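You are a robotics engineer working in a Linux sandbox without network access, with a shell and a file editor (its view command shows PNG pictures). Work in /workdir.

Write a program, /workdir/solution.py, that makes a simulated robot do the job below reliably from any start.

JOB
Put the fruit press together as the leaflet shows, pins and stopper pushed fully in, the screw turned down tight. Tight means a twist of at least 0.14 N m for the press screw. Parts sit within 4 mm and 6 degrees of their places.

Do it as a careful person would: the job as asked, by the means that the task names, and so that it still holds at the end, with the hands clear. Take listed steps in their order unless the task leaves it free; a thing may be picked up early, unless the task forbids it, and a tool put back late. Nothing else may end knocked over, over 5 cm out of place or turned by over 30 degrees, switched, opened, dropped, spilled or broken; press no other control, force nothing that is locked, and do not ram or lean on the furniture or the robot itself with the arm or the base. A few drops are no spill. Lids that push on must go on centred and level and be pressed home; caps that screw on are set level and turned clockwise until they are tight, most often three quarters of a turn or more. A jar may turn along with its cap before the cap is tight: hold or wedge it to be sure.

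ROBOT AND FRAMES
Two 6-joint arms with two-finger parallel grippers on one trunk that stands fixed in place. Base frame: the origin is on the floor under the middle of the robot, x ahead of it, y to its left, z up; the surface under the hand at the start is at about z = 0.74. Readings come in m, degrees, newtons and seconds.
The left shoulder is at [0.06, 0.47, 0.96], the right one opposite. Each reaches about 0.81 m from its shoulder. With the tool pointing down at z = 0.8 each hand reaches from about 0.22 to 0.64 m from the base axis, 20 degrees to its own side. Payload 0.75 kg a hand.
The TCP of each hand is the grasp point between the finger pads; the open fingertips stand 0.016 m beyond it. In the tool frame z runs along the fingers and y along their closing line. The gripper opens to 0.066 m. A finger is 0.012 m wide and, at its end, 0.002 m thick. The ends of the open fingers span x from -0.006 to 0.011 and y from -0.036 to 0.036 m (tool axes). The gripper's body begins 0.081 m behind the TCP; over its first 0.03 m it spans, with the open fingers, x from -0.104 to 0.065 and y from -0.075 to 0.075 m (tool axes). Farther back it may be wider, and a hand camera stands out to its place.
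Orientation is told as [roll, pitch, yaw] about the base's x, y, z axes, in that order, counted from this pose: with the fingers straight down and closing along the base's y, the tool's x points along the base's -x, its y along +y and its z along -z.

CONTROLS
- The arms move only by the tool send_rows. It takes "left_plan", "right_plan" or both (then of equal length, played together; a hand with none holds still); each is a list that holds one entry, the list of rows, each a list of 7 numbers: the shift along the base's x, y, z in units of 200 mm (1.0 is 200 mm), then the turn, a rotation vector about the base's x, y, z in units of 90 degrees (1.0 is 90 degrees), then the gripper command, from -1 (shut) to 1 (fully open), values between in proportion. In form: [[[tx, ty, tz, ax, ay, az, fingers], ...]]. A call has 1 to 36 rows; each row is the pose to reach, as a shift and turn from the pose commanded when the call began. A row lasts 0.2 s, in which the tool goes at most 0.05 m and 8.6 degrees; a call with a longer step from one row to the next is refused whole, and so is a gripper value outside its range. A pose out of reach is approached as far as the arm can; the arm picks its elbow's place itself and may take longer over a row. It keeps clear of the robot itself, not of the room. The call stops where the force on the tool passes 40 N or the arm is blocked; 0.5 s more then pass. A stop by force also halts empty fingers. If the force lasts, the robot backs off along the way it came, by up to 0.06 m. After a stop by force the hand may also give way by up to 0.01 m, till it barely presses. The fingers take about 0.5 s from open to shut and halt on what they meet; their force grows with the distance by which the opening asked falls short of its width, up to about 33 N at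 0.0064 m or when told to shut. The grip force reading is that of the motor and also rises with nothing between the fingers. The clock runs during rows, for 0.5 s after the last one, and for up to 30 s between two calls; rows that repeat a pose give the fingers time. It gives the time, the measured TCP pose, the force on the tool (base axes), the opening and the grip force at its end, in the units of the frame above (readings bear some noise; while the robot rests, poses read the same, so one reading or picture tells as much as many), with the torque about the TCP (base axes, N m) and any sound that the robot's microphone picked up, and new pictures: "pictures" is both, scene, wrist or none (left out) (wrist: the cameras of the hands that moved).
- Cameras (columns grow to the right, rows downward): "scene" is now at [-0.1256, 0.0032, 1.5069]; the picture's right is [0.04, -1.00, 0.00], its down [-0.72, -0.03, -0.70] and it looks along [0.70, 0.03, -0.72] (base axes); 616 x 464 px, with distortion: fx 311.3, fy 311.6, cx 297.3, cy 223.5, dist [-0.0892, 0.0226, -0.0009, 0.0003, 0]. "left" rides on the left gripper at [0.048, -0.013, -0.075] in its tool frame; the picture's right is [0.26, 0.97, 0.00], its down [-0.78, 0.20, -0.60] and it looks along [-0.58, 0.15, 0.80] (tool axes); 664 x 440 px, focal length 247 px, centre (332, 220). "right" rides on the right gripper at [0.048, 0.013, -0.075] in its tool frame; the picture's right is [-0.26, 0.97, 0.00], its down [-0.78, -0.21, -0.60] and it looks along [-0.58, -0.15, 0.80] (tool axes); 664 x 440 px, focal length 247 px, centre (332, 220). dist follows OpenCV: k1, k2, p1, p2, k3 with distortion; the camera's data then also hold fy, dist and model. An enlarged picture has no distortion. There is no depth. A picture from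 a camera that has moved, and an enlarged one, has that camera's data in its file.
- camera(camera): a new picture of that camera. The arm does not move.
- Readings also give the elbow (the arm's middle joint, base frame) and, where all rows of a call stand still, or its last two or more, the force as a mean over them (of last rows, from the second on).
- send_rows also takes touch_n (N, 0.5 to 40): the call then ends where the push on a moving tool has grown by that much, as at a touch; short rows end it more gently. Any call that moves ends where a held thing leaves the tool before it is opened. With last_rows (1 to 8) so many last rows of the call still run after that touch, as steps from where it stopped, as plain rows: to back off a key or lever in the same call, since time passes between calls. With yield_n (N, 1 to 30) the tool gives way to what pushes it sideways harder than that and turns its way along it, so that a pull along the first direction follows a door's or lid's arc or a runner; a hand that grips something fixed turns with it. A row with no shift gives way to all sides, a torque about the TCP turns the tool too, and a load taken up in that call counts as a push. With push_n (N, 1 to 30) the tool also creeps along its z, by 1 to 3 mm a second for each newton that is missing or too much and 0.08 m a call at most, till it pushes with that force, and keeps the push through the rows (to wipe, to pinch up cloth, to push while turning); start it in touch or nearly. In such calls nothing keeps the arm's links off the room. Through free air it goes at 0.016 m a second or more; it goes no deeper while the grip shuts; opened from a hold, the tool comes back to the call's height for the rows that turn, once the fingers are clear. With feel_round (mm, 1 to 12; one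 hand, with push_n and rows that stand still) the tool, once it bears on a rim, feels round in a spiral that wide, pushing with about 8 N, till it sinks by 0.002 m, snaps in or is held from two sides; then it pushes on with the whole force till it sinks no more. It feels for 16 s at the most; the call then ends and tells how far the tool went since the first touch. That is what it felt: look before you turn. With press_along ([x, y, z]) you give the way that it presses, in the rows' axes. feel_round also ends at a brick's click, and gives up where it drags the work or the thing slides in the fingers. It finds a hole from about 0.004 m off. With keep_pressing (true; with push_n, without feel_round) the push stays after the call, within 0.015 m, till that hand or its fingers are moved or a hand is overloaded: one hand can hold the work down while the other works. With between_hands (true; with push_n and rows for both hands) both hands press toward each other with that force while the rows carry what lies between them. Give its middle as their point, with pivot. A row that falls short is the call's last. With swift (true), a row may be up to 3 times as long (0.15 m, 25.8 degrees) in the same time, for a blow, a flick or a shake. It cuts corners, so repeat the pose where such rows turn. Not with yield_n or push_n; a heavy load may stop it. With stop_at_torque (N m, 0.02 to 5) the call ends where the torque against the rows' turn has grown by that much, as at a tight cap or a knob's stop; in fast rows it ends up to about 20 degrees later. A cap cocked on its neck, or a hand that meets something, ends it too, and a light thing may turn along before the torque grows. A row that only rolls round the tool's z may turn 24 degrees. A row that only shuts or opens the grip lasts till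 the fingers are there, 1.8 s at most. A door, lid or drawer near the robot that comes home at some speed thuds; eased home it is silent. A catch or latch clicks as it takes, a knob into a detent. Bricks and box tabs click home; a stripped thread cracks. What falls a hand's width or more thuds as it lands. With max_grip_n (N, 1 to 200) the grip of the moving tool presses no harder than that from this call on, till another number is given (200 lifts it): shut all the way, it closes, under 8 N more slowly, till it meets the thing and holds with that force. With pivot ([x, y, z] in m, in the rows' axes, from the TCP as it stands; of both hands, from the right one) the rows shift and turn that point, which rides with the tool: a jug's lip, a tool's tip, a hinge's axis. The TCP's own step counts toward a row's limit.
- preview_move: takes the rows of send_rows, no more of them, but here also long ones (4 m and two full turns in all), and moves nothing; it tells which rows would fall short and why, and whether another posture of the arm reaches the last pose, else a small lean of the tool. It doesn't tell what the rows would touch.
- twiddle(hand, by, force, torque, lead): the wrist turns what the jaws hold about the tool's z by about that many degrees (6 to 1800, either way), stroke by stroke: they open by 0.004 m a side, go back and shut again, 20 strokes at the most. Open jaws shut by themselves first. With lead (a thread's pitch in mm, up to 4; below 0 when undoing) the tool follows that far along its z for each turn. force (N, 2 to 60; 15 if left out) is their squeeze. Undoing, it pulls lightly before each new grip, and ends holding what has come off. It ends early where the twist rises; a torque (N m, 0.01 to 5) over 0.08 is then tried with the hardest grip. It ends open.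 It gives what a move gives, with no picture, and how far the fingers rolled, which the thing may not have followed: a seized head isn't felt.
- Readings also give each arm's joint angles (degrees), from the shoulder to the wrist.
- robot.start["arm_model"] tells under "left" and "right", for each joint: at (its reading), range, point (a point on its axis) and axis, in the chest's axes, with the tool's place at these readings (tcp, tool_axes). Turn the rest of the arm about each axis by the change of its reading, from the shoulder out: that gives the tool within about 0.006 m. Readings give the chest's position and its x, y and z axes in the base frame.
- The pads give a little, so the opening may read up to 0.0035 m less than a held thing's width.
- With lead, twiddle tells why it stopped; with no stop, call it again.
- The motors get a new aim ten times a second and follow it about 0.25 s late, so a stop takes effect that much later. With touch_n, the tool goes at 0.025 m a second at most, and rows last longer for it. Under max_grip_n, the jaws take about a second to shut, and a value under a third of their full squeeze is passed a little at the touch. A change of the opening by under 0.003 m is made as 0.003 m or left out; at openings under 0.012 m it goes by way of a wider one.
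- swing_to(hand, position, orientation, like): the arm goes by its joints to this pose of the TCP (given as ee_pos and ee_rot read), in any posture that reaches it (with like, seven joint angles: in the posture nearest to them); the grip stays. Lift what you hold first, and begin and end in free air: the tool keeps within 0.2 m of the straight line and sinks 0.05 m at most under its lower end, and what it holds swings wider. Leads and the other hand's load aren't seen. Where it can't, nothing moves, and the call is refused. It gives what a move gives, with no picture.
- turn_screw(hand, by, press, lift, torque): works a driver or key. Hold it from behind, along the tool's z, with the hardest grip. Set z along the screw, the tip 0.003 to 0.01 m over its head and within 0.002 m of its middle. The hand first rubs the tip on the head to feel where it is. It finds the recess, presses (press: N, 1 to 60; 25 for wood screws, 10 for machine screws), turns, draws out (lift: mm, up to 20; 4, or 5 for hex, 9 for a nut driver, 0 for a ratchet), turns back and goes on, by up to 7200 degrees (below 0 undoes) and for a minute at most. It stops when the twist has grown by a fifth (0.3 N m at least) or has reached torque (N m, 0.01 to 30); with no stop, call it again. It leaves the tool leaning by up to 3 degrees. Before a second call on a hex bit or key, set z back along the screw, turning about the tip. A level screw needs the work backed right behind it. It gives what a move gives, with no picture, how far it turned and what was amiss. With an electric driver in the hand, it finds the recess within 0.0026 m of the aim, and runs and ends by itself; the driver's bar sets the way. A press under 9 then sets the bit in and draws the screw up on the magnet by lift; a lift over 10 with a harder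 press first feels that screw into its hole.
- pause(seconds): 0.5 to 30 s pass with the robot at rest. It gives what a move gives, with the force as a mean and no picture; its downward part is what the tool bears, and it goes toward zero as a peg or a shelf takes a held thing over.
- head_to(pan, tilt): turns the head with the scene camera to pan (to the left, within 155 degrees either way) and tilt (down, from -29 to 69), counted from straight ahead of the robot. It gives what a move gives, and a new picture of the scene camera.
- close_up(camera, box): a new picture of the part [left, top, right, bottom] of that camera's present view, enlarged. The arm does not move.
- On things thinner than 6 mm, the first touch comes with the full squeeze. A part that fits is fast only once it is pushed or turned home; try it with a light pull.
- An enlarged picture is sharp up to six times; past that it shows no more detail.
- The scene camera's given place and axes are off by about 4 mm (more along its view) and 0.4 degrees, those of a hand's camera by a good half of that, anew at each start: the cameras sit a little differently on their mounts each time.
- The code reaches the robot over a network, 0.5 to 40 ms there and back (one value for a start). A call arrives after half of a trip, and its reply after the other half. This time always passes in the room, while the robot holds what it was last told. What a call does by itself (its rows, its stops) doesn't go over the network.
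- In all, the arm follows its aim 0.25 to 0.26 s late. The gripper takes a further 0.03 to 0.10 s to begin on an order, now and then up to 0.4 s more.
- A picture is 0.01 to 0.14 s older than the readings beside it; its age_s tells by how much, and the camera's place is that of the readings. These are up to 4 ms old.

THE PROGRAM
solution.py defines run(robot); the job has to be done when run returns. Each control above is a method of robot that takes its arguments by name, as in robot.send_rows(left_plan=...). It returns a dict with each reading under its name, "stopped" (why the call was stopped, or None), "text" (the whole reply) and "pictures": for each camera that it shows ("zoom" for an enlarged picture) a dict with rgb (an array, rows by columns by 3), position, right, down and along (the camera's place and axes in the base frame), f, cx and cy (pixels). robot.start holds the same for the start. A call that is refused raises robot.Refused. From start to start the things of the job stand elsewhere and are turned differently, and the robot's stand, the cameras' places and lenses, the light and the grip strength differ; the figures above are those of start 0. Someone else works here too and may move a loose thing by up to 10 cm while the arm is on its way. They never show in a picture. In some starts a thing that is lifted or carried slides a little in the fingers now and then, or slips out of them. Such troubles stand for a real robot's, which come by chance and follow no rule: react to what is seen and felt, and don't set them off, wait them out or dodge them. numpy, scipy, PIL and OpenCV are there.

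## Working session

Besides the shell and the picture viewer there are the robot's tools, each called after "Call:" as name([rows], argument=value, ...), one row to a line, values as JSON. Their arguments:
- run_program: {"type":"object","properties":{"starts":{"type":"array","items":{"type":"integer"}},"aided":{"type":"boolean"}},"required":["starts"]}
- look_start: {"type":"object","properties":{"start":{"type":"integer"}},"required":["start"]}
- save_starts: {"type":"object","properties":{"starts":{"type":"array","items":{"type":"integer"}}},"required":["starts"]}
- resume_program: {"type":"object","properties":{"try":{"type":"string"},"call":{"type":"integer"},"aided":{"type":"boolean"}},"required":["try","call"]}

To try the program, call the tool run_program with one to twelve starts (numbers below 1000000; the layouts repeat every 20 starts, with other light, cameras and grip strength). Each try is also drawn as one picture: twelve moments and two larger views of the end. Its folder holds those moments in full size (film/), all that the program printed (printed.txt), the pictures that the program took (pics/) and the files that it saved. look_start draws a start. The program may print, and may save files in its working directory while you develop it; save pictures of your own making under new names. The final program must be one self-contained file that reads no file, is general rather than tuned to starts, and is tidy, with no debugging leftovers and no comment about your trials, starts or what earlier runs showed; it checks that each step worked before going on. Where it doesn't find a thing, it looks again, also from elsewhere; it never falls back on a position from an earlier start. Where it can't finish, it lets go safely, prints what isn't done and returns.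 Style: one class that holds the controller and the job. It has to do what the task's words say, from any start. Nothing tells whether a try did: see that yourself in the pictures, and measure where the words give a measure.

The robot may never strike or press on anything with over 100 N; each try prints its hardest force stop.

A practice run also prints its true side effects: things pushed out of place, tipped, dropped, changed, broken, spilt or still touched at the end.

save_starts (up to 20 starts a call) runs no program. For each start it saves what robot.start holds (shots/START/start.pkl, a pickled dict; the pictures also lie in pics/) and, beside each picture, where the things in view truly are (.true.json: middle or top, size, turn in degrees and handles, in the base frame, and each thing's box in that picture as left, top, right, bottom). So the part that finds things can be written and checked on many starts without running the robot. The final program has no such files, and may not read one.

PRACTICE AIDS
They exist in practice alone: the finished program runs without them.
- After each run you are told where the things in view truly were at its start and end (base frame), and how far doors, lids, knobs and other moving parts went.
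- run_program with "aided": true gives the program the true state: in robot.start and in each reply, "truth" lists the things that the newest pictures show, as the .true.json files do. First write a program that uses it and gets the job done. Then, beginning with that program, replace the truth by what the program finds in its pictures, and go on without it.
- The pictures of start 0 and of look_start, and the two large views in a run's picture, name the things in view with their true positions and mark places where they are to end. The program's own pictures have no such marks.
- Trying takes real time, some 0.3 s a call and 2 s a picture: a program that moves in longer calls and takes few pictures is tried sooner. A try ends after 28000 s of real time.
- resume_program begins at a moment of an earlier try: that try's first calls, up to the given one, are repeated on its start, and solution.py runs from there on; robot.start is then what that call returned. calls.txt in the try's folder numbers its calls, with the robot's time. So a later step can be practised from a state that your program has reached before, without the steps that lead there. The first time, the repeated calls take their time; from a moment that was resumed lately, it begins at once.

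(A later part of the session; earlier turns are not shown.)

```bash
cd /workdir; ls; wc -l src/*.py
```

```text
__pycache__
build.sh
dv.py
ed.py
ex_core.py
fs.py
g3.py
g5.py
g_base.py
geo.py
harness.py
ins.py
lg.py
mont.py
mv.py
old
p1.py
p2.py
p3.py
p4.py
p5.py
p6.py
pics
press.py
r.sh
runs
rv.py
shots
sm.sh
solution.py
src
st.py
start0
sv.py
tmp
util.py
   555 src/a_geometry.py
   248 src/b_vision.py
   100 src/c_search.py
   284 src/d_motion.py
   124 src/e_survey.py
   364 src/f_handling.py
   339 src/g_job.py
  2014 total
```

```bash
cd /workdir; cat src/a_geometry.py
```

```text
"""Put the fruit press together with two soft arms.

Every thing is known by its shape. Its place, and the true place of each hand, is found by fitting
the edges of these shapes to the pictures. Poses are 4 x 4 matrices in the base frame, in metres.
"""
from collections import Counter
from contextlib import suppress
from itertools import chain, product
from types import SimpleNamespace as Record

import cv2
import numpy as np
from scipy.optimize import linear_sum_assignment
from scipy.spatial.transform import Rotation

MM = 0.001
TABLE = 0.74
UP = np.array([0.0, 0.0, 1.0])
STILL = np.zeros(3)
CELL = 0.003
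BANDS = [np.array([0.52, y, TABLE]) for y in (-0.34, 0.03, 0.4)]


# ---------------------------------------------------------------- poses

def turn(axis, degrees):
    """The rotation matrix about the axis 'x', 'y' or 'z'."""
    c, s = np.cos(np.radians(degrees)), np.sin(np.radians(degrees))
    return np.array({'x': [[1, 0, 0], [0, c, -s], [0, s, c]],
                     'y': [[c, 0, s], [0, 1, 0], [-s, 0, c]],
                     'z': [[c, -s, 0], [s, c, 0], [0, 0, 1]]}[axis])


def pose_of(position, axes):
    pose = np.eye(4)
    pose[:3, :3], pose[:3, 3] = axes, position
    return pose


def at(x=0, y=0, z=0, yaw=0, pitch=0, roll=0):
    """A pose given in millimetres and degrees."""
    return pose_of(np.array([x, y, z]) * MM, turn('z', yaw) @ turn('y', pitch) @ turn('x', roll))


def inverse(pose):
    return pose_of(-pose[:3, 3] @ pose[:3, :3], pose[:3, :3].T)


def carry(pose, points):
    """Points of a body in the frame in which its pose (or each of a stack of poses) is given."""
    return points @ np.swapaxes(pose[..., :3, :3], -1, -2) + pose[..., None, :3, 3]


def shifted(pose, shift):
    return pose_of(pose[:3, 3] + shift, pose[:3, :3])


def twisted(pose, twist):
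    """The pose shifted by twist[:3] and turned about its own origin by twist[3:], in base axes."""
    return pose_of(pose[:3, 3] + twist[:3], Rotation.from_rotvec(twist[3:]).as_matrix() @ pose[:3, :3])


def twist_between(start, end):
    rotation = Rotation.from_matrix(end[:3, :3] @ start[:3, :3].T).as_rotvec()
    return np.r_[end[:3, 3] - start[:3, 3], rotation]


def gap(start, end):
    """How far two poses are apart, in millimetres and degrees."""
    twist = twist_between(start, end)
    return np.linalg.norm(twist[:3]) / MM, np.degrees(np.linalg.norm(twist[3:]))


def spread(shift, angle, axes=np.eye(3)):
    """The twists by which a pose is uncertain, as columns; given in millimetres and degrees."""
    sizes = np.r_[np.broadcast_to(shift, 3) * MM, np.radians(np.broadcast_to(angle, 3))]
    return (np.kron(np.eye(2), axes) * sizes)[:, sizes > 0]


def unit(vector):
    return np.asarray(vector) / np.linalg.norm(vector)


def bearing(vector):
    return np.degrees(np.arctan2(vector[1], vector[0]))


def wrapped(degrees, period=360):
    return (degrees + period / 2) % period - period / 2


# ---------------------------------------------------------------- arms

SIDE = {'left': 1, 'right': -1}
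OTHER = {'left': 'right', 'right': 'left'}
SHOULDER = {hand: np.array([0.06, 0.47 * side, 0.96]) for hand, side in SIDE.items()}
JOINT_SIGNS = {hand: np.array([-side, 1, 1, -side, 1, -side]) for hand, side in SIDE.items()}
UPPER_ARM, FOREARM, WRIST = np.array([0.0595, 0, 0.3]), 0.3, 0.1997
FINGERS_DOWN = np.diag([-1.0, 1.0, -1.0])
STIFFNESS = np.array([160, 170, 300, 42, 70, 14])
JOINT_RANGE = np.array([(-170, -100, 16, -171, 4, -172), (170, 67, 170, 171, 122, 172)])
OPEN = 0.066


def tool_axes(heading, tilt, roll=0):
    """The tool, tilted from straight down toward a heading; at a roll of zero its camera is underneath."""
    return turn('z', heading) @ turn('y', -tilt) @ FINGERS_DOWN @ turn('z', roll)


def links(hand, joints):
    """The frames of the six links and of the tool, for joint angles in degrees."""
    upper = turn('z', joints[0]) @ turn('y', joints[1])
    fore = upper @ turn('y', joints[2] - 90)
    rolled = fore @ turn('x', joints[3])
    bent = rolled @ turn('y', joints[4])
    tool = bent @ turn('x', joints[5]) @ turn('y', 90)
    elbow = SHOULDER[hand] + upper @ UPPER_ARM
    wrist = elbow + FOREARM * fore[:, 0]
    return Record(tool=pose_of(wrist + WRIST * tool[:, 2], tool), upper=pose_of(SHOULDER[hand], upper),
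                  fore=pose_of(elbow, fore), pivots=np.array([SHOULDER[hand]] * 2 + [elbow] + [wrist] * 3),
                  axes=np.array([UP, upper[:, 1], upper[:, 1], fore[:, 0], rolled[:, 1], tool[:, 2]]))


def jacobian(arm, point=None):
    """The twist of the tool, or of a point that rides on it, for a turn of one degree in each joint."""
    point = arm.tool[:3, 3] if point is None else point
    return np.radians(np.c_[np.cross(arm.axes, point - arm.pivots), arm.axes].T)


def solve_arm(hand, pose):
    """The joint angles for a pose of the tool, the wrist always bent the same way; None if it is out of reach."""
    wrist = pose[:3, 3] - WRIST * pose[:3, 2] - SHOULDER[hand]
    upper, span = np.linalg.norm(UPPER_ARM), np.linalg.norm(wrist)
    if not 0.2 < span < upper + FOREARM - 0.001:
        return None
    crook = np.degrees(np.arctan2(UPPER_ARM[0], UPPER_ARM[2]))
    rise = np.arcsin(wrist[2] / span) + np.arccos((span ** 2 + upper ** 2 - FOREARM ** 2) / (2 * upper * span))
    bend = np.arccos((span ** 2 - upper ** 2 - FOREARM ** 2) / (2 * upper * FOREARM))
    waist, shoulder, elbow = bearing(wrist), 90 - crook - np.degrees(rise), np.degrees(bend) + crook
    rest = (turn('z', waist) @ turn('y', shoulder + elbow - 90)).T @ pose[:3, :3] @ turn('y', -90)
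    roll, pitch, spin = np.degrees([np.arctan2(rest[1, 0], -rest[2, 0]), np.arccos(np.clip(rest[0, 0], -1, 1)),
                                    np.arctan2(rest[0, 1], rest[0, 2])])
    joints = np.array([waist, shoulder, elbow, roll, pitch, spin])
    return joints if (np.clip(joints, *JOINT_RANGE) == joints).all() else None


def joint_give(arm, force, point):
    """By how many degrees each joint gives way to a force at a point."""
    return np.degrees(np.cross(arm.axes, point - arm.pivots) @ force / STIFFNESS)


def joint_play(arm, weight=0.0):
    """By how many degrees each joint sags under the arm and its load, and by how many friction holds it back."""
    tool = arm.tool[:3, :3] * 0.1
    levers = np.array([arm.pivots[2] - arm.pivots[1], arm.pivots[3] - arm.pivots[2], tool[:, 2], tool[:, 0]])
    softness = np.array([[0, 0, 0, 0], [3.57, 2.41, 1.9, -0.6], [0, 1.1, 1.2, -0.4],
                         [0, 0, 4.3, -1.2], [0, 0, 1.9, -1.3], [0, 0, 0, -1.3]])
    sag = (arm.axes * (softness @ np.cross(levers, -UP))).sum(axis=1) + joint_give(arm, -weight * UP, arm.tool[:3, 3])
    return sag, np.array([0.16, 0.53 + 0.5 * abs(sag[1]), 0.43, 0.18, 0.24, 0.16])


# ---------------------------------------------------------------- shapes, in millimetres

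def lines(corners, closed=False):
    """Straight edges from corner to corner."""
    corners = np.array(corners, float) * MM
    features = []
    for a, b in zip(corners, np.roll(corners, -1, axis=0)[:None if closed else -1]):
        count = int(np.clip(np.linalg.norm(b - a) / 0.005, 3, 16))
        share = 0.05 + 0.9 * (np.arange(count)[:, None] + 0.5) / count
        features.append(('edge', np.eye(4), (a + share * (b - a), np.tile((b - a) / count, (count, 1)))))
    return features


def ring(radius, z, half_angle=180):
    """A round edge about the z axis, or the part of it that lies about the x axis."""
    count = int(np.clip(radius * half_angle / 130, 16 if half_angle == 180 else 7, 80))
    step = np.radians(2 * half_angle / count)
    angle = (np.arange(count) + 0.5 - count / 2) * step
    radial = radius * MM * np.c_[np.cos(angle), np.sin(angle), 0 * angle]
    return [('edge', np.eye(4), (radial + z * MM * UP, step * np.cross(UP, radial)))]


def frame(half_x, half_y, z):
    return lines([(-half_x, -half_y, z), (half_x, -half_y, z), (half_x, half_y, z), (-half_x, half_y, z)], True)


def barrel(radius, low, high):
    """The outline of a round body about the z axis."""
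    return [('barrel', np.eye(4), np.array([radius, low, high]) * MM)]


def tube(radius, low, high, bore=-1000):
    """Round matter about the z axis."""
    return [('solid', at(z=(low + high) / 2), np.r_[np.array([radius, radius, (high - low) / 2, bore]) * MM, 1])]


def block(x, y, z):
    """Matter that fills three ranges."""
    ranges = np.array([x, y, z], float)
    return [('solid', at(*ranges.mean(axis=1)), np.r_[np.ptp(ranges, axis=1) / 2 * MM, -1, 0])]


def box(half_x, half_y, low, high):
    posts = [lines([(x, y, low), (x, y, high)])[0] for x in (-half_x, half_x) for y in (-half_y, half_y)]
    return block((-half_x, half_x), (-half_y, half_y), (low, high)) + frame(half_x, half_y, high) + posts


def rod(radius, low, high):
    return tube(radius, low, high) + barrel(radius, low, high)


def placed(pose, features):
    return [(kind, pose @ own, data) for kind, own, data in features]


def shape(colour, features):
    """Gather features into arrays: edges, outlines, solids, points on the solids and points within them."""
    edges = [(carry(pose, data[0]), data[1] @ pose[:3, :3].T) for kind, pose, data in features if kind == 'edge']
    solids = [(pose, data) for kind, pose, data in features if kind == 'solid']
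    skin, core = [], []
    for pose, (x, y, z, bore, is_round) in solids:
        ticks = [np.linspace(-half, half, int(half / 0.007) + 2) for half in (x, y, z)]
        if is_round:
            angle = np.linspace(0, 2 * np.pi, int(x / 0.002) + 6, endpoint=False)
            skin.append(carry(pose, np.array([(x * np.cos(a), x * np.sin(a), h) for a in angle for h in ticks[2]])))
        else:
            grid = np.stack(np.meshgrid(*ticks), axis=-1).reshape(-1, 3)
            skin.append(carry(pose, grid[(abs(abs(grid) - (x, y, z)) < 1e-9).sum(axis=1) >= 2]))
        reach = (x + bore) / 2 / x if bore > 0 else 0.6
        star = np.array([(1, 0, 0.6), (-1, 0, 0.6), (0, 1, -0.6), (0, -1, -0.6)]) * (reach * x, reach * y, z)
        core.append(carry(pose, star))
    return Record(colour=colour, barrels=[(pose, data) for kind, pose, data in features if kind == 'barrel'],
                  points=np.concatenate([edge[0] for edge in edges] + [np.zeros((0, 3))]),
                  steps=np.concatenate([edge[1] for edge in edges] + [np.zeros((0, 3))]),
                  frames=np.array([pose for pose, _ in solids]), sizes=np.array([size for _, size in solids]),
                  skin=np.concatenate(skin), core=np.concatenate(core))


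PLATFORM, SLOT_FLOOR, SOCKET_TOP, SOCKET_FLOOR = 36.1, 24.1, 74, 24
STAVE_RADIUS, STAVE_SHOULDER, STAVE_TOP = 60.8, 87.8, 115
CAP_TOP, BAR_HEIGHT, FINGERTIP = 179, 98, np.array([3.6, 0, 15.3])
LEAD, CRANK, TIGHTENING_FORCE = 0.008, 0.04, 10
SPOUT = at(-152.9, 0, 32.2, pitch=90)
PIN_HOLES = [at(-12.5, y, 60.4, pitch=90) for y in (-98, 98)]
POCKETS = [at(x, y, 4) for x in (-30, 30) for y in (96, 32, -32, -96)]
HOLDERS = {f'stave {k}': ('rack', pocket) for k, pocket in enumerate(POCKETS)}
HOLDERS |= {'yoke': ('stand', at(z=4)), 'screw': ('block', at(z=4))}
HOLDERS |= {name: ('cradle', at(14.4, y, 21, pitch=90)) for name, y in (('pin 0', 42), ('pin 1', 0), ('stopper', -42))}
STEPS = ('wide hoop', 'narrow hoop', 'plunger', 'cap', 'yoke', 'pin 0', 'pin 1', 'screw')
PARTS = (*(f'stave {k}' for k in range(8)), *STEPS, 'stopper')
ATTEMPTS = 12


def base_shape():
    parts = tube(126.7, 0, 44.1, 120.6) + ring(126.7, 44.1) + ring(120.6, 44.1) + tube(121, 0, 22)
    parts += tube(76.9, 22, PLATFORM, 68.5) + tube(53.2, 22, PLATFORM) + ring(76.9, PLATFORM)
    slot = lines([(x, y, PLATFORM) for x, y in ((65.4, -20.15), (53.25, -20.15), (53.25, 20.15), (65.4, 20.15))])
    for k in range(8):
        parts += placed(at(yaw=22.5 + 45 * k), slot + ring(68.5, PLATFORM, 15))
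    for y, hole in zip((-98, 98), PIN_HOLES):
        parts += placed(at(y=y), box(12.5, 14.9, 30, SOCKET_TOP) + frame(7.7, 10.8, SOCKET_TOP))
        parts += placed(hole, ring(4.6, 0))
    parts += placed(SPOUT, rod(10.4, 0, 24) + ring(10.4, 0) + ring(7.6, 0))
    foot = lines([(130, -11.6, 5.2), (146.1, -11.6, 5.2), (146.1, 11.6, 5.2), (130, 11.6, 5.2)])
    for k in range(4):
        parts += placed(at(yaw=45 + 90 * k), foot + block((126, 146), (-11.6, 11.6), (0, 5.2)))
    return shape('red', parts)


def stave_shape():
    """A stave stands on its origin; x is the way that its round face looks."""
    parts = []
    for radius, low, high in ((67.6, 0, STAVE_SHOULDER), (62.5, STAVE_SHOULDER, STAVE_TOP)):
        side = np.sqrt(radius ** 2 - 19.4 ** 2)
        outline = [(side, -19.4), (54, -19.4), (54, 19.4), (side, 19.4)]
        parts += block((54, side), (-19.4, 19.4), (low, high)) + block((side, radius - 0.7), (-10, 10), (low, high))
        for x, y in outline:
            parts += lines([(x, y, low), (x, y, high)])
        parts += ring(radius, high, 16)
        if low == 0:
            parts += lines([(x, y, 0) for x, y in outline]) + ring(radius, 0, 16)
        else:
            parts += lines([(x, y, high) for x, y in outline])
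    return shape('warm', placed(at(-STAVE_RADIUS), parts))


def hoop_shape(colour, outer, inner, height):
    rims = ring(outer, height) + ring(inner, height) + ring(outer, 0) + ring(inner, 0)
    return shape(colour, tube(outer, 0, height, inner) + barrel(outer, 0, height) + rims)


def yoke_shape():
    """The yoke stands on its origin, its legs on the x axis."""
    half = placed(at(98), box(9.7, 6.95, 0, 182)[:1] + frame(9.7, 6.95, 0))
    half += block((18, 80), (-6.95, 6.95), (200.6, 222.2))
    half += placed(at(87.5, 0, 201.4, pitch=45), block((-17, 17), (-6.95, 6.95), (-11, 11)))
    for y in (-6.95, 6.95):
        half += lines([(107.7, y, 0), (107.7, y, 202.1), (82.2, y, 222.2), (19, y, 222.2)])
        half += lines([(88.3, y, 0), (88.3, y, 180.7), (72.2, y, 200.6), (19, y, 200.6)])
    nut = rod(18, 198.7, 224.6) + ring(18, 198.7) + ring(18, 224.6) + ring(10, 224.6)
    return shape('red', half + placed(at(yaw=180), half) + nut)


def screw_shape():
    """The screw stands on its tip, its bar along the y axis."""
    hub = rod(15, 86, 107) + ring(15, 86) + ring(15, 107) + ring(12, 110)
    arm = placed(at(z=98, roll=90), rod(5.9, 15, 50) + tube(8.3, 50, 63) + barrel(8.6, 54.5, 57.5))
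    return shape('any', hub + rod(7.6, 0, 86) + arm + placed(at(yaw=180), arm))


def pin_shape(shank):
    """A pin or the stopper: its origin is the middle of its shank, z the way that it is pushed."""
    head = rod(9, -33, -12) + ring(7, -35) + ring(9, -33) + ring(9, -12)
    return shape('warm', head + rod(shank, -12, 12))


def cradle_shape():
    """Each pin has a saddle for its head and a notched post for its shank."""
    parts = box(27.2, 64.6, 0, 5.2)
    for y, notch in ((42, 4.5), (0, 4.5), (-42, 6.5)):
        parts += block((-20.5, 2), (y - 7, y + 7), (5, 12)) + block((7.5, 14.5), (y - notch, y + notch), (5, 21.5 - notch))
        for side in (1, -1):
            parts += block((7.5, 14.5), sorted((y + side * notch, y + side * (notch + 4))), (5, 21))
    return shape('warm', parts)


def finger_shape(side):
    """A finger in the tool frame of a shut gripper."""
    def edge(*corners):
        return lines([(x, side * y, z) for x, y, z in corners])

    parts = edge((8, -0.1, 15.2), (-0.9, -0.1, 15.3), (-24.1, 6.3, -49.3))
    parts += edge((8.9, 2.8, 14.7), (16.1, 17.5, -20.5))
    for x, y, z in (((-3, 9), (0, 4), (8, 15.5)), ((-7, 11), (1, 8), (-3, 8)), ((-12, 14), (2, 14), (-17, -3)),
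                    ((-18, 18), (3, 22), (-34, -17)), ((-25, 28), (5, 38), (-81, -34))):
        parts += block(x, sorted(side * value for value in y), z)
    form = shape('any', parts)
    blade = [(x, side * y, 15.5 - back) for back in (0, 3, 6, 10, 14, 19, 25, 32, 40, 48, 56)
             for x in np.linspace(-1.5 - 0.36 * back, 9 + 0.2 * back, 3 + back // 18)
             for y in np.linspace(0.05 * back, 2.8 + 0.42 * back, 2 + back // 24)]
    form.skin = np.r_[np.array(blade) * MM, form.skin[form.skin[:, 2] < -0.04]]
    return form


def hand_shape(side):
    parts = block((-28, 28), (-75, 75), (-108, -81)) + block((-28, 28), (-32, 32), (-215, -108))
    parts += block((-104, -58), (-23, 23), (-128, -81)) + block((-58, -28), (-20, 20), (-135, -105))
    parts += block((43, 66), sorted((-3 * side, -27 * side)), (-97, -73))
    return shape('any', parts)


SHAPES = {
    'base': base_shape(),
    'rack': shape('warm', box(47.8, 127.9, 0, 15.6)),
    'leaflet': shape('any', placed(at(130, pitch=30), block((0, 100), (-220, 330), (0, 300)))),
    'stand': shape('warm', box(121.7, 19.9, 0, 45.8)),
    'block': shape('warm', box(21.8, 21.8, 0, 46.1) + ring(8.5, 46.1)),
    'cradle': cradle_shape(),
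    'stave': stave_shape(),
    'wide hoop': hoop_shape('any', 72.3, 69.6, 26),
    'narrow hoop': hoop_shape('any', 67.9, 64.9, 16),
    'plunger': shape('warm', rod(52.1, 1, 14.1) + ring(52.1, 14.1) + ring(50.1, 16.1) + ring(52.1, 1)
                     + rod(15, 14.1, 133) + ring(15, 133) + ring(13, 135)),
    'cap': shape('warm', rod(19.6, 0, 20) + ring(19.6, 20) + ring(19.6, 0) + ring(16.2, 0)),
    'yoke': yoke_shape(),
    'screw': screw_shape(),
    'pin': pin_shape(3.85),
    'stopper': pin_shape(5.9),
    'upper arm': shape('any', block((-25, 70), (-30, 30), (0, 330))),
    'forearm': shape('any', block((-20, 320), (-32, 32), (-28, 28))),
}


def grasps(width, opening, place, headings, tilts, bother=0.0, reach=0, rolls=(0, 180)):
    """Poses of the tool on a part; the place lies so far beyond the tool's point, toward the fingertips."""
    return [Record(pose=pose_of(np.array(place) * MM, tool_axes(heading, tilt, roll)) @ at(-reach / 3, 0, -reach),
                   width=width * MM, opening=opening * MM, bother=bother + 0.3 * (roll == 180))
            for heading in headings for tilt in tilts for roll in rolls]


SLANTS = range(10, 71, 10)
GRASPS = {
    'stave': grasps(8.5, 26, (-2.5, 0, 108), (90, -90), SLANTS) + grasps(8.5, 26, (-2.5, 0, 112), (90, -90), SLANTS, 0.5)
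    + grasps(38.8, 52, (-4, 0, 104), (0,), range(40, 81, 10), 0.2)
    + grasps(38.8, 52, (-4, 0, 107), (0,), range(40, 81, 10), 0.5, 5)
    + grasps(38.8, 52, (-2.5, 0, 108.5), (0,), range(40, 71, 10), 1, 12)
    + grasps(38.8, 52, (-2.5, 0, 109), (0,), range(40, 71, 10), 1.5, 15),
    'wide hoop': grasps(2.7, 26, (71, 0, 22), (90, -90), SLANTS[:4], reach=10),
    'narrow hoop': grasps(3, 26, (66.4, 0, 12.5), (90, -90), SLANTS[:4], reach=10),
    'plunger': grasps(30, 56, (0, 0, 124), (0,), SLANTS),
    'cap': grasps(39.2, 60, (0, 0, 13), (0,), SLANTS, reach=7),
    'yoke': grasps(25.9, 52, (0, 0, 211.6), range(45, 136, 10), (90,), rolls=(90, -90)),
    'screw': grasps(30, 54, (0, 0, 97), (80, 90, 100), range(50, 91, 10))
    + grasps(15.2, 36, (0, 0, 64), range(-40, 41, 10), range(65, 91, 5), 0.5, 5),
    'pin': grasps(18, 38, (0, 0, -24), (0,), range(150, 59, -10), reach=7)
    + grasps(18, 38, (0, 0, -24), (0,), range(150, 59, -10), 0.5, 11),
}
GRASPS['stopper'] = GRASPS['pin']
RESCUES = {
    'stave': sum((grasps(38.8, 56, (x, 0, z), (heading,), range(40, 141, 10), 2 + (76 - z) / 20, reach)
                  for heading, x in ((0, -1.4), (180, -2.4)) for reach in (9, 12) for z in (76, 48, 20)), [])
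    + grasps(13.6, 32, (0, 0, 72), (90, -90), range(40, 141, 10), 2, 0),
    'plunger': grasps(30, 54, (0, 0, 105), (0,), range(40, 141, 10), 2, 6),
    'cap': grasps(39.2, 60, (0, 0, 8), (0,), range(80, 171, 10), 2, 9),
    'screw': grasps(15.2, 36, (0, 0, 64), range(-60, 61, 15), range(70, 131, 10), 2, 9),
    'pin': grasps(18, 38, (0, 0, -24), (0,), (170, 50, 40), 2, 11)
    + grasps(18, 26, (0, 0, -24), (0,), range(50, 131, 20), 2, 11),
}
RESCUES['stopper'] = RESCUES['pin']
TURNS = {kind: range(0, 360, 15) for kind in GRASPS} | {'stave': (0,), 'yoke': (0, 180), 'screw': (0, 180)}
WEIGHTS = {'stave': 0.3, 'wide hoop': 1.2, 'narrow hoop': 0.7, 'plunger': 1.0, 'yoke': 3.4, 'screw': 1.2}


LOOSENESS = {'pin': ((0.7, 0.7, 1.5), (3, 3, 0)), 'stopper': ((0.7, 0.7, 1.5), (3, 3, 0)),
             'stave': ((0.8, 0.6, 0.5), (0.8, 3, 1)), 'yoke': ((0.8, 0.8, 0.7), (1, 0.3, 0.3)),
             'screw': ((1, 1, 1.5), (1, 1, 8)), 'plunger': ((1.3, 1.3, 0.5), (0.4, 0.4, 0))}


def rested(kind, pose):
    """A part turned as in this pose, with its middle over the origin and its lowest point level with it."""
    skin = carry(pose, SHAPES[kind].skin)
    return shifted(pose, -np.r_[skin[:, :2].mean(axis=0), skin[:, 2].min()])


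def stances(kind, pitches, spins=(0,)):
    """Poses of a part that is tipped by these angles toward every side."""
    return [rested(kind, at(yaw=yaw, pitch=pitch) @ at(yaw=spin)) for pitch, spin in product(pitches, spins)
            for yaw in (range(0, 360, 15) if pitch % 180 else (0,))]


def twins(kind, pose):
    """The poses in which a part fills nearly the same room, turned over about its middle."""
    skin = SHAPES[kind].skin
    middle = pose_of((skin.min(axis=0) + skin.max(axis=0)) / 2, np.eye(3))
    flips = {'stave': ((0, 0), (0, 180), (180, 0), (180, 180)), 'cap': ((0, 0), (0, 180))}.get(kind, ((0, 0),))
    return [pose @ middle @ at(yaw=yaw, pitch=pitch) @ inverse(middle) for yaw, pitch in flips]


def postures(kind, pose):
    """The poses that a part may take without leaving what it stands in."""
    if kind == 'screw':
        return [pose @ at(yaw=yaw) for yaw in range(0, 180, 15)]
    return [pose @ at(pitch=lean) for lean in ((0, 8, -8) if kind == 'stave' else (0,))]


FACING = [at(yaw=yaw) for yaw in range(-40, 41, 10)]
STEADY = {'stave': stances('stave', (90,), (0, 180)), 'plunger': stances('plunger', (0, 107)),
          'cap': stances('cap', (0, 180, 90)), 'yoke': stances('yoke', (87,), (90, -90)),
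          'screw': stances('screw', (94,), (0, 180)), 'pin': stances('pin', (90,)), 'stopper': stances('stopper', (90,)),
          'wide hoop': stances('wide hoop', (0,)), 'narrow hoop': stances('narrow hoop', (0,))}
PROPPED = {'stave': stances('stave', (10, 40, 70, 110, 140, 170), (0, 180)) + stances('stave', (65, 90, 115), (90, -90)),
           'plunger': stances('plunger', (20, 45, 70, 90, 125)), 'cap': stances('cap', (30, 60, 120, 150)),
           'yoke': stances('yoke', (15, 40, 65, 110), (90, 60, 120)),
           'screw': stances('screw', (20, 45, 70, 94, 120), (0, 45, 90, 135)),
           'pin': stances('pin', (0, 45, 70, 110, 135)), 'stopper': stances('stopper', (0, 45, 70, 110, 135)),
           'wide hoop': stances('wide hoop', (15, 35, 60, 90)), 'narrow hoop': stances('narrow hoop', (15, 35, 60, 90))}


def seat(pose, depth, least, play, axis=-UP, lead=0, most=None, turns=None, snug=''):
    """A place for a part, and how it goes in along the axis, in millimetres.

    Depths count from the mouth, where the part begins to have so little play: that of the place, and the least and
    most for letting go. Before the mouth it may have to be led in over some way. The fingers may brush things of
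    the snug kind.
    """
    most = min(depth, least + 12) if most is None else most
    return Record(pose=pose, axis=axis, depth=depth * MM, least=least * MM, most=most * MM, play=play * MM,
                  lead=lead * MM, turns=turns, snug=snug)


def kind_of(name):
    return name.rstrip(' 0123456789')


def distances(points, frames, sizes):
    """The distance of each point from each solid, below zero within it."""
    local = abs(np.einsum('nmi,mij->nmj', points[:, None] - frames[:, :3, 3], frames[:, :3, :3], optimize=True))
    over = local - sizes[:, :3]
    radius, is_round = np.hypot(local[..., 0], local[..., 1]), sizes[:, 4] > 0
    over[..., 0] = np.where(is_round, np.maximum(radius - sizes[:, 0], sizes[:, 3] - radius), over[..., 0])
    over[..., 1] = np.where(is_round, -1, over[..., 1])
    return np.linalg.norm(np.maximum(over, 0), axis=2) + np.minimum(over.max(axis=2), 0)


def hidden(points, eye, frames, sizes):
    """Which points a solid hides from the eye."""
    rays = eye - points
    way = rays / np.linalg.norm(rays, axis=1)[:, None]
    centres = frames[:, :3, 3] - eye
    ray, solid = np.nonzero((centres ** 2).sum(axis=1) - (way @ centres.T) ** 2 < (sizes[:, :3] ** 2).sum(axis=1))
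    start = np.einsum('ni,nij->nj', points[ray] - frames[solid, :3, 3], frames[solid, :3, :3])
    step = np.einsum('ni,nij->nj', rays[ray], frames[solid, :3, :3]) + 1e-12
    size = sizes[solid] - np.array([1, 1, 1, -1, 0]) * 0.3 * MM
    walls = np.array([(-size[:, :3] - start) / step, (size[:, :3] - start) / step])
    enter, leave = np.maximum(walls.min(axis=0).max(axis=1), 0), np.minimum(walls.max(axis=0).min(axis=1), 1)
    pace = (step[:, :2] ** 2).sum(axis=1)
    nearest = -(start[:, :2] * step[:, :2]).sum(axis=1) / pace
    miss = ((start[:, :2] + nearest[:, None] * step[:, :2]) ** 2).sum(axis=1)
    outer, inner = (np.sqrt(np.maximum(np.maximum(radius, 0) ** 2 - miss, 0) / pace) for radius in size[:, [0, 3]].T)
    enter = np.where(size[:, 4] > 0, np.maximum(enter, nearest - outer), enter)
    leave = np.where(size[:, 4] > 0, np.minimum(leave, nearest + outer), leave)
    in_bore = (enter >= nearest - inner) & (leave <= nearest + inner)
    return np.isin(np.arange(len(points)), ray[(leave > enter) & ~in_bore])


# ---------------------------------------------------------------- pictures

def colour_masks(rgb):
    """Where a picture is red, and where it has the colour of wood or brass."""
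    red, green, blue = np.log(cv2.blur(rgb, (3, 3)) + 6.0).transpose(2, 0, 1)
    return {'red': (red - green > 0.62) & (green - blue < 0.45), 'any': np.ones(red.shape, bool),
            'warm': (red - blue > 0.25) & (green - blue > 0.16) & (red - green < 0.3 + (green - blue))}


def edge_distances(rgb, gate):
    """For eight directions, the distance of each pixel from an edge of that direction within the gate."""
    smooth = cv2.GaussianBlur(16 * np.sqrt(rgb.astype(np.float32)), (0, 0), 1.0)
    across, down = (cv2.Sobel(smooth, -1, *order) for order in ((1, 0), (0, 1)))
    best = (across ** 2 + down ** 2).argmax(axis=2)[..., None]
    across, down = (np.take_along_axis(slope, best, 2)[..., 0] for slope in (across, down))
    edges = cv2.Canny((4 * across).astype(np.int16), (4 * down).astype(np.int16), 45, 80, L2gradient=True)
    rows, columns = np.nonzero((edges > 0) & gate)
    direction = np.arctan2(down[rows, columns], across[rows, columns]) * 8 / np.pi
    maps = []
    for k in range(8):
        free = np.ones(edges.shape, np.uint8)
        chosen = abs(wrapped(direction - k, 8)) < 0.9
        free[rows[chosen], columns[chosen]] = 0
        maps.append(np.minimum(cv2.distanceTransform(free, cv2.DIST_L2, 3), 99))
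    return np.array(maps)


def pixels(image, where):
    """The values of an image at the nearest pixels."""
    column, row = (np.clip(where[..., k] + 0.5, 0, image.shape[1 - k] - 1).astype(int) for k in (0, 1))
    return image[row, column]


def nearest_edges(image, gate, where, normals, radius):
    """How far along each normal the likeliest edge lies, and how strong it is."""
    offsets = np.arange(-radius - 1, radius + 1.01, 0.5)
    scan = where[:, None] + offsets[:, None] * normals[:, None]
    profile = 0
    for aside in (-1.5, 0, 1.5):
        line = (scan + aside * normals[:, None, ::-1] * (1, -1)).astype(np.float32)
        profile = profile + cv2.remap(image, line[..., 0], line[..., 1], cv2.INTER_LINEAR) / 3
    slope = np.linalg.norm(profile[:, 2:] - profile[:, :-2], axis=2)
    before, middle, after = slope[:, :-2], slope[:, 1:-1], slope[:, 2:]
    peaks = (middle >= before) & (middle > after) & (middle > 2.5) & pixels(gate, scan[:, 2:-2])
    merit = peaks * np.sqrt(np.minimum(middle, 30)) * np.exp(-1.4 * (offsets[2:-2] / radius) ** 2)
    best = np.arange(len(where)), merit.argmax(axis=1)
    fine = 0.25 * (before - after)[best] / np.minimum((before - 2 * middle + after)[best], -1e-6)
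    return offsets[2:-2][best[1]] + np.clip(fine, -0.3, 0.3), middle[best] * peaks[best]
```

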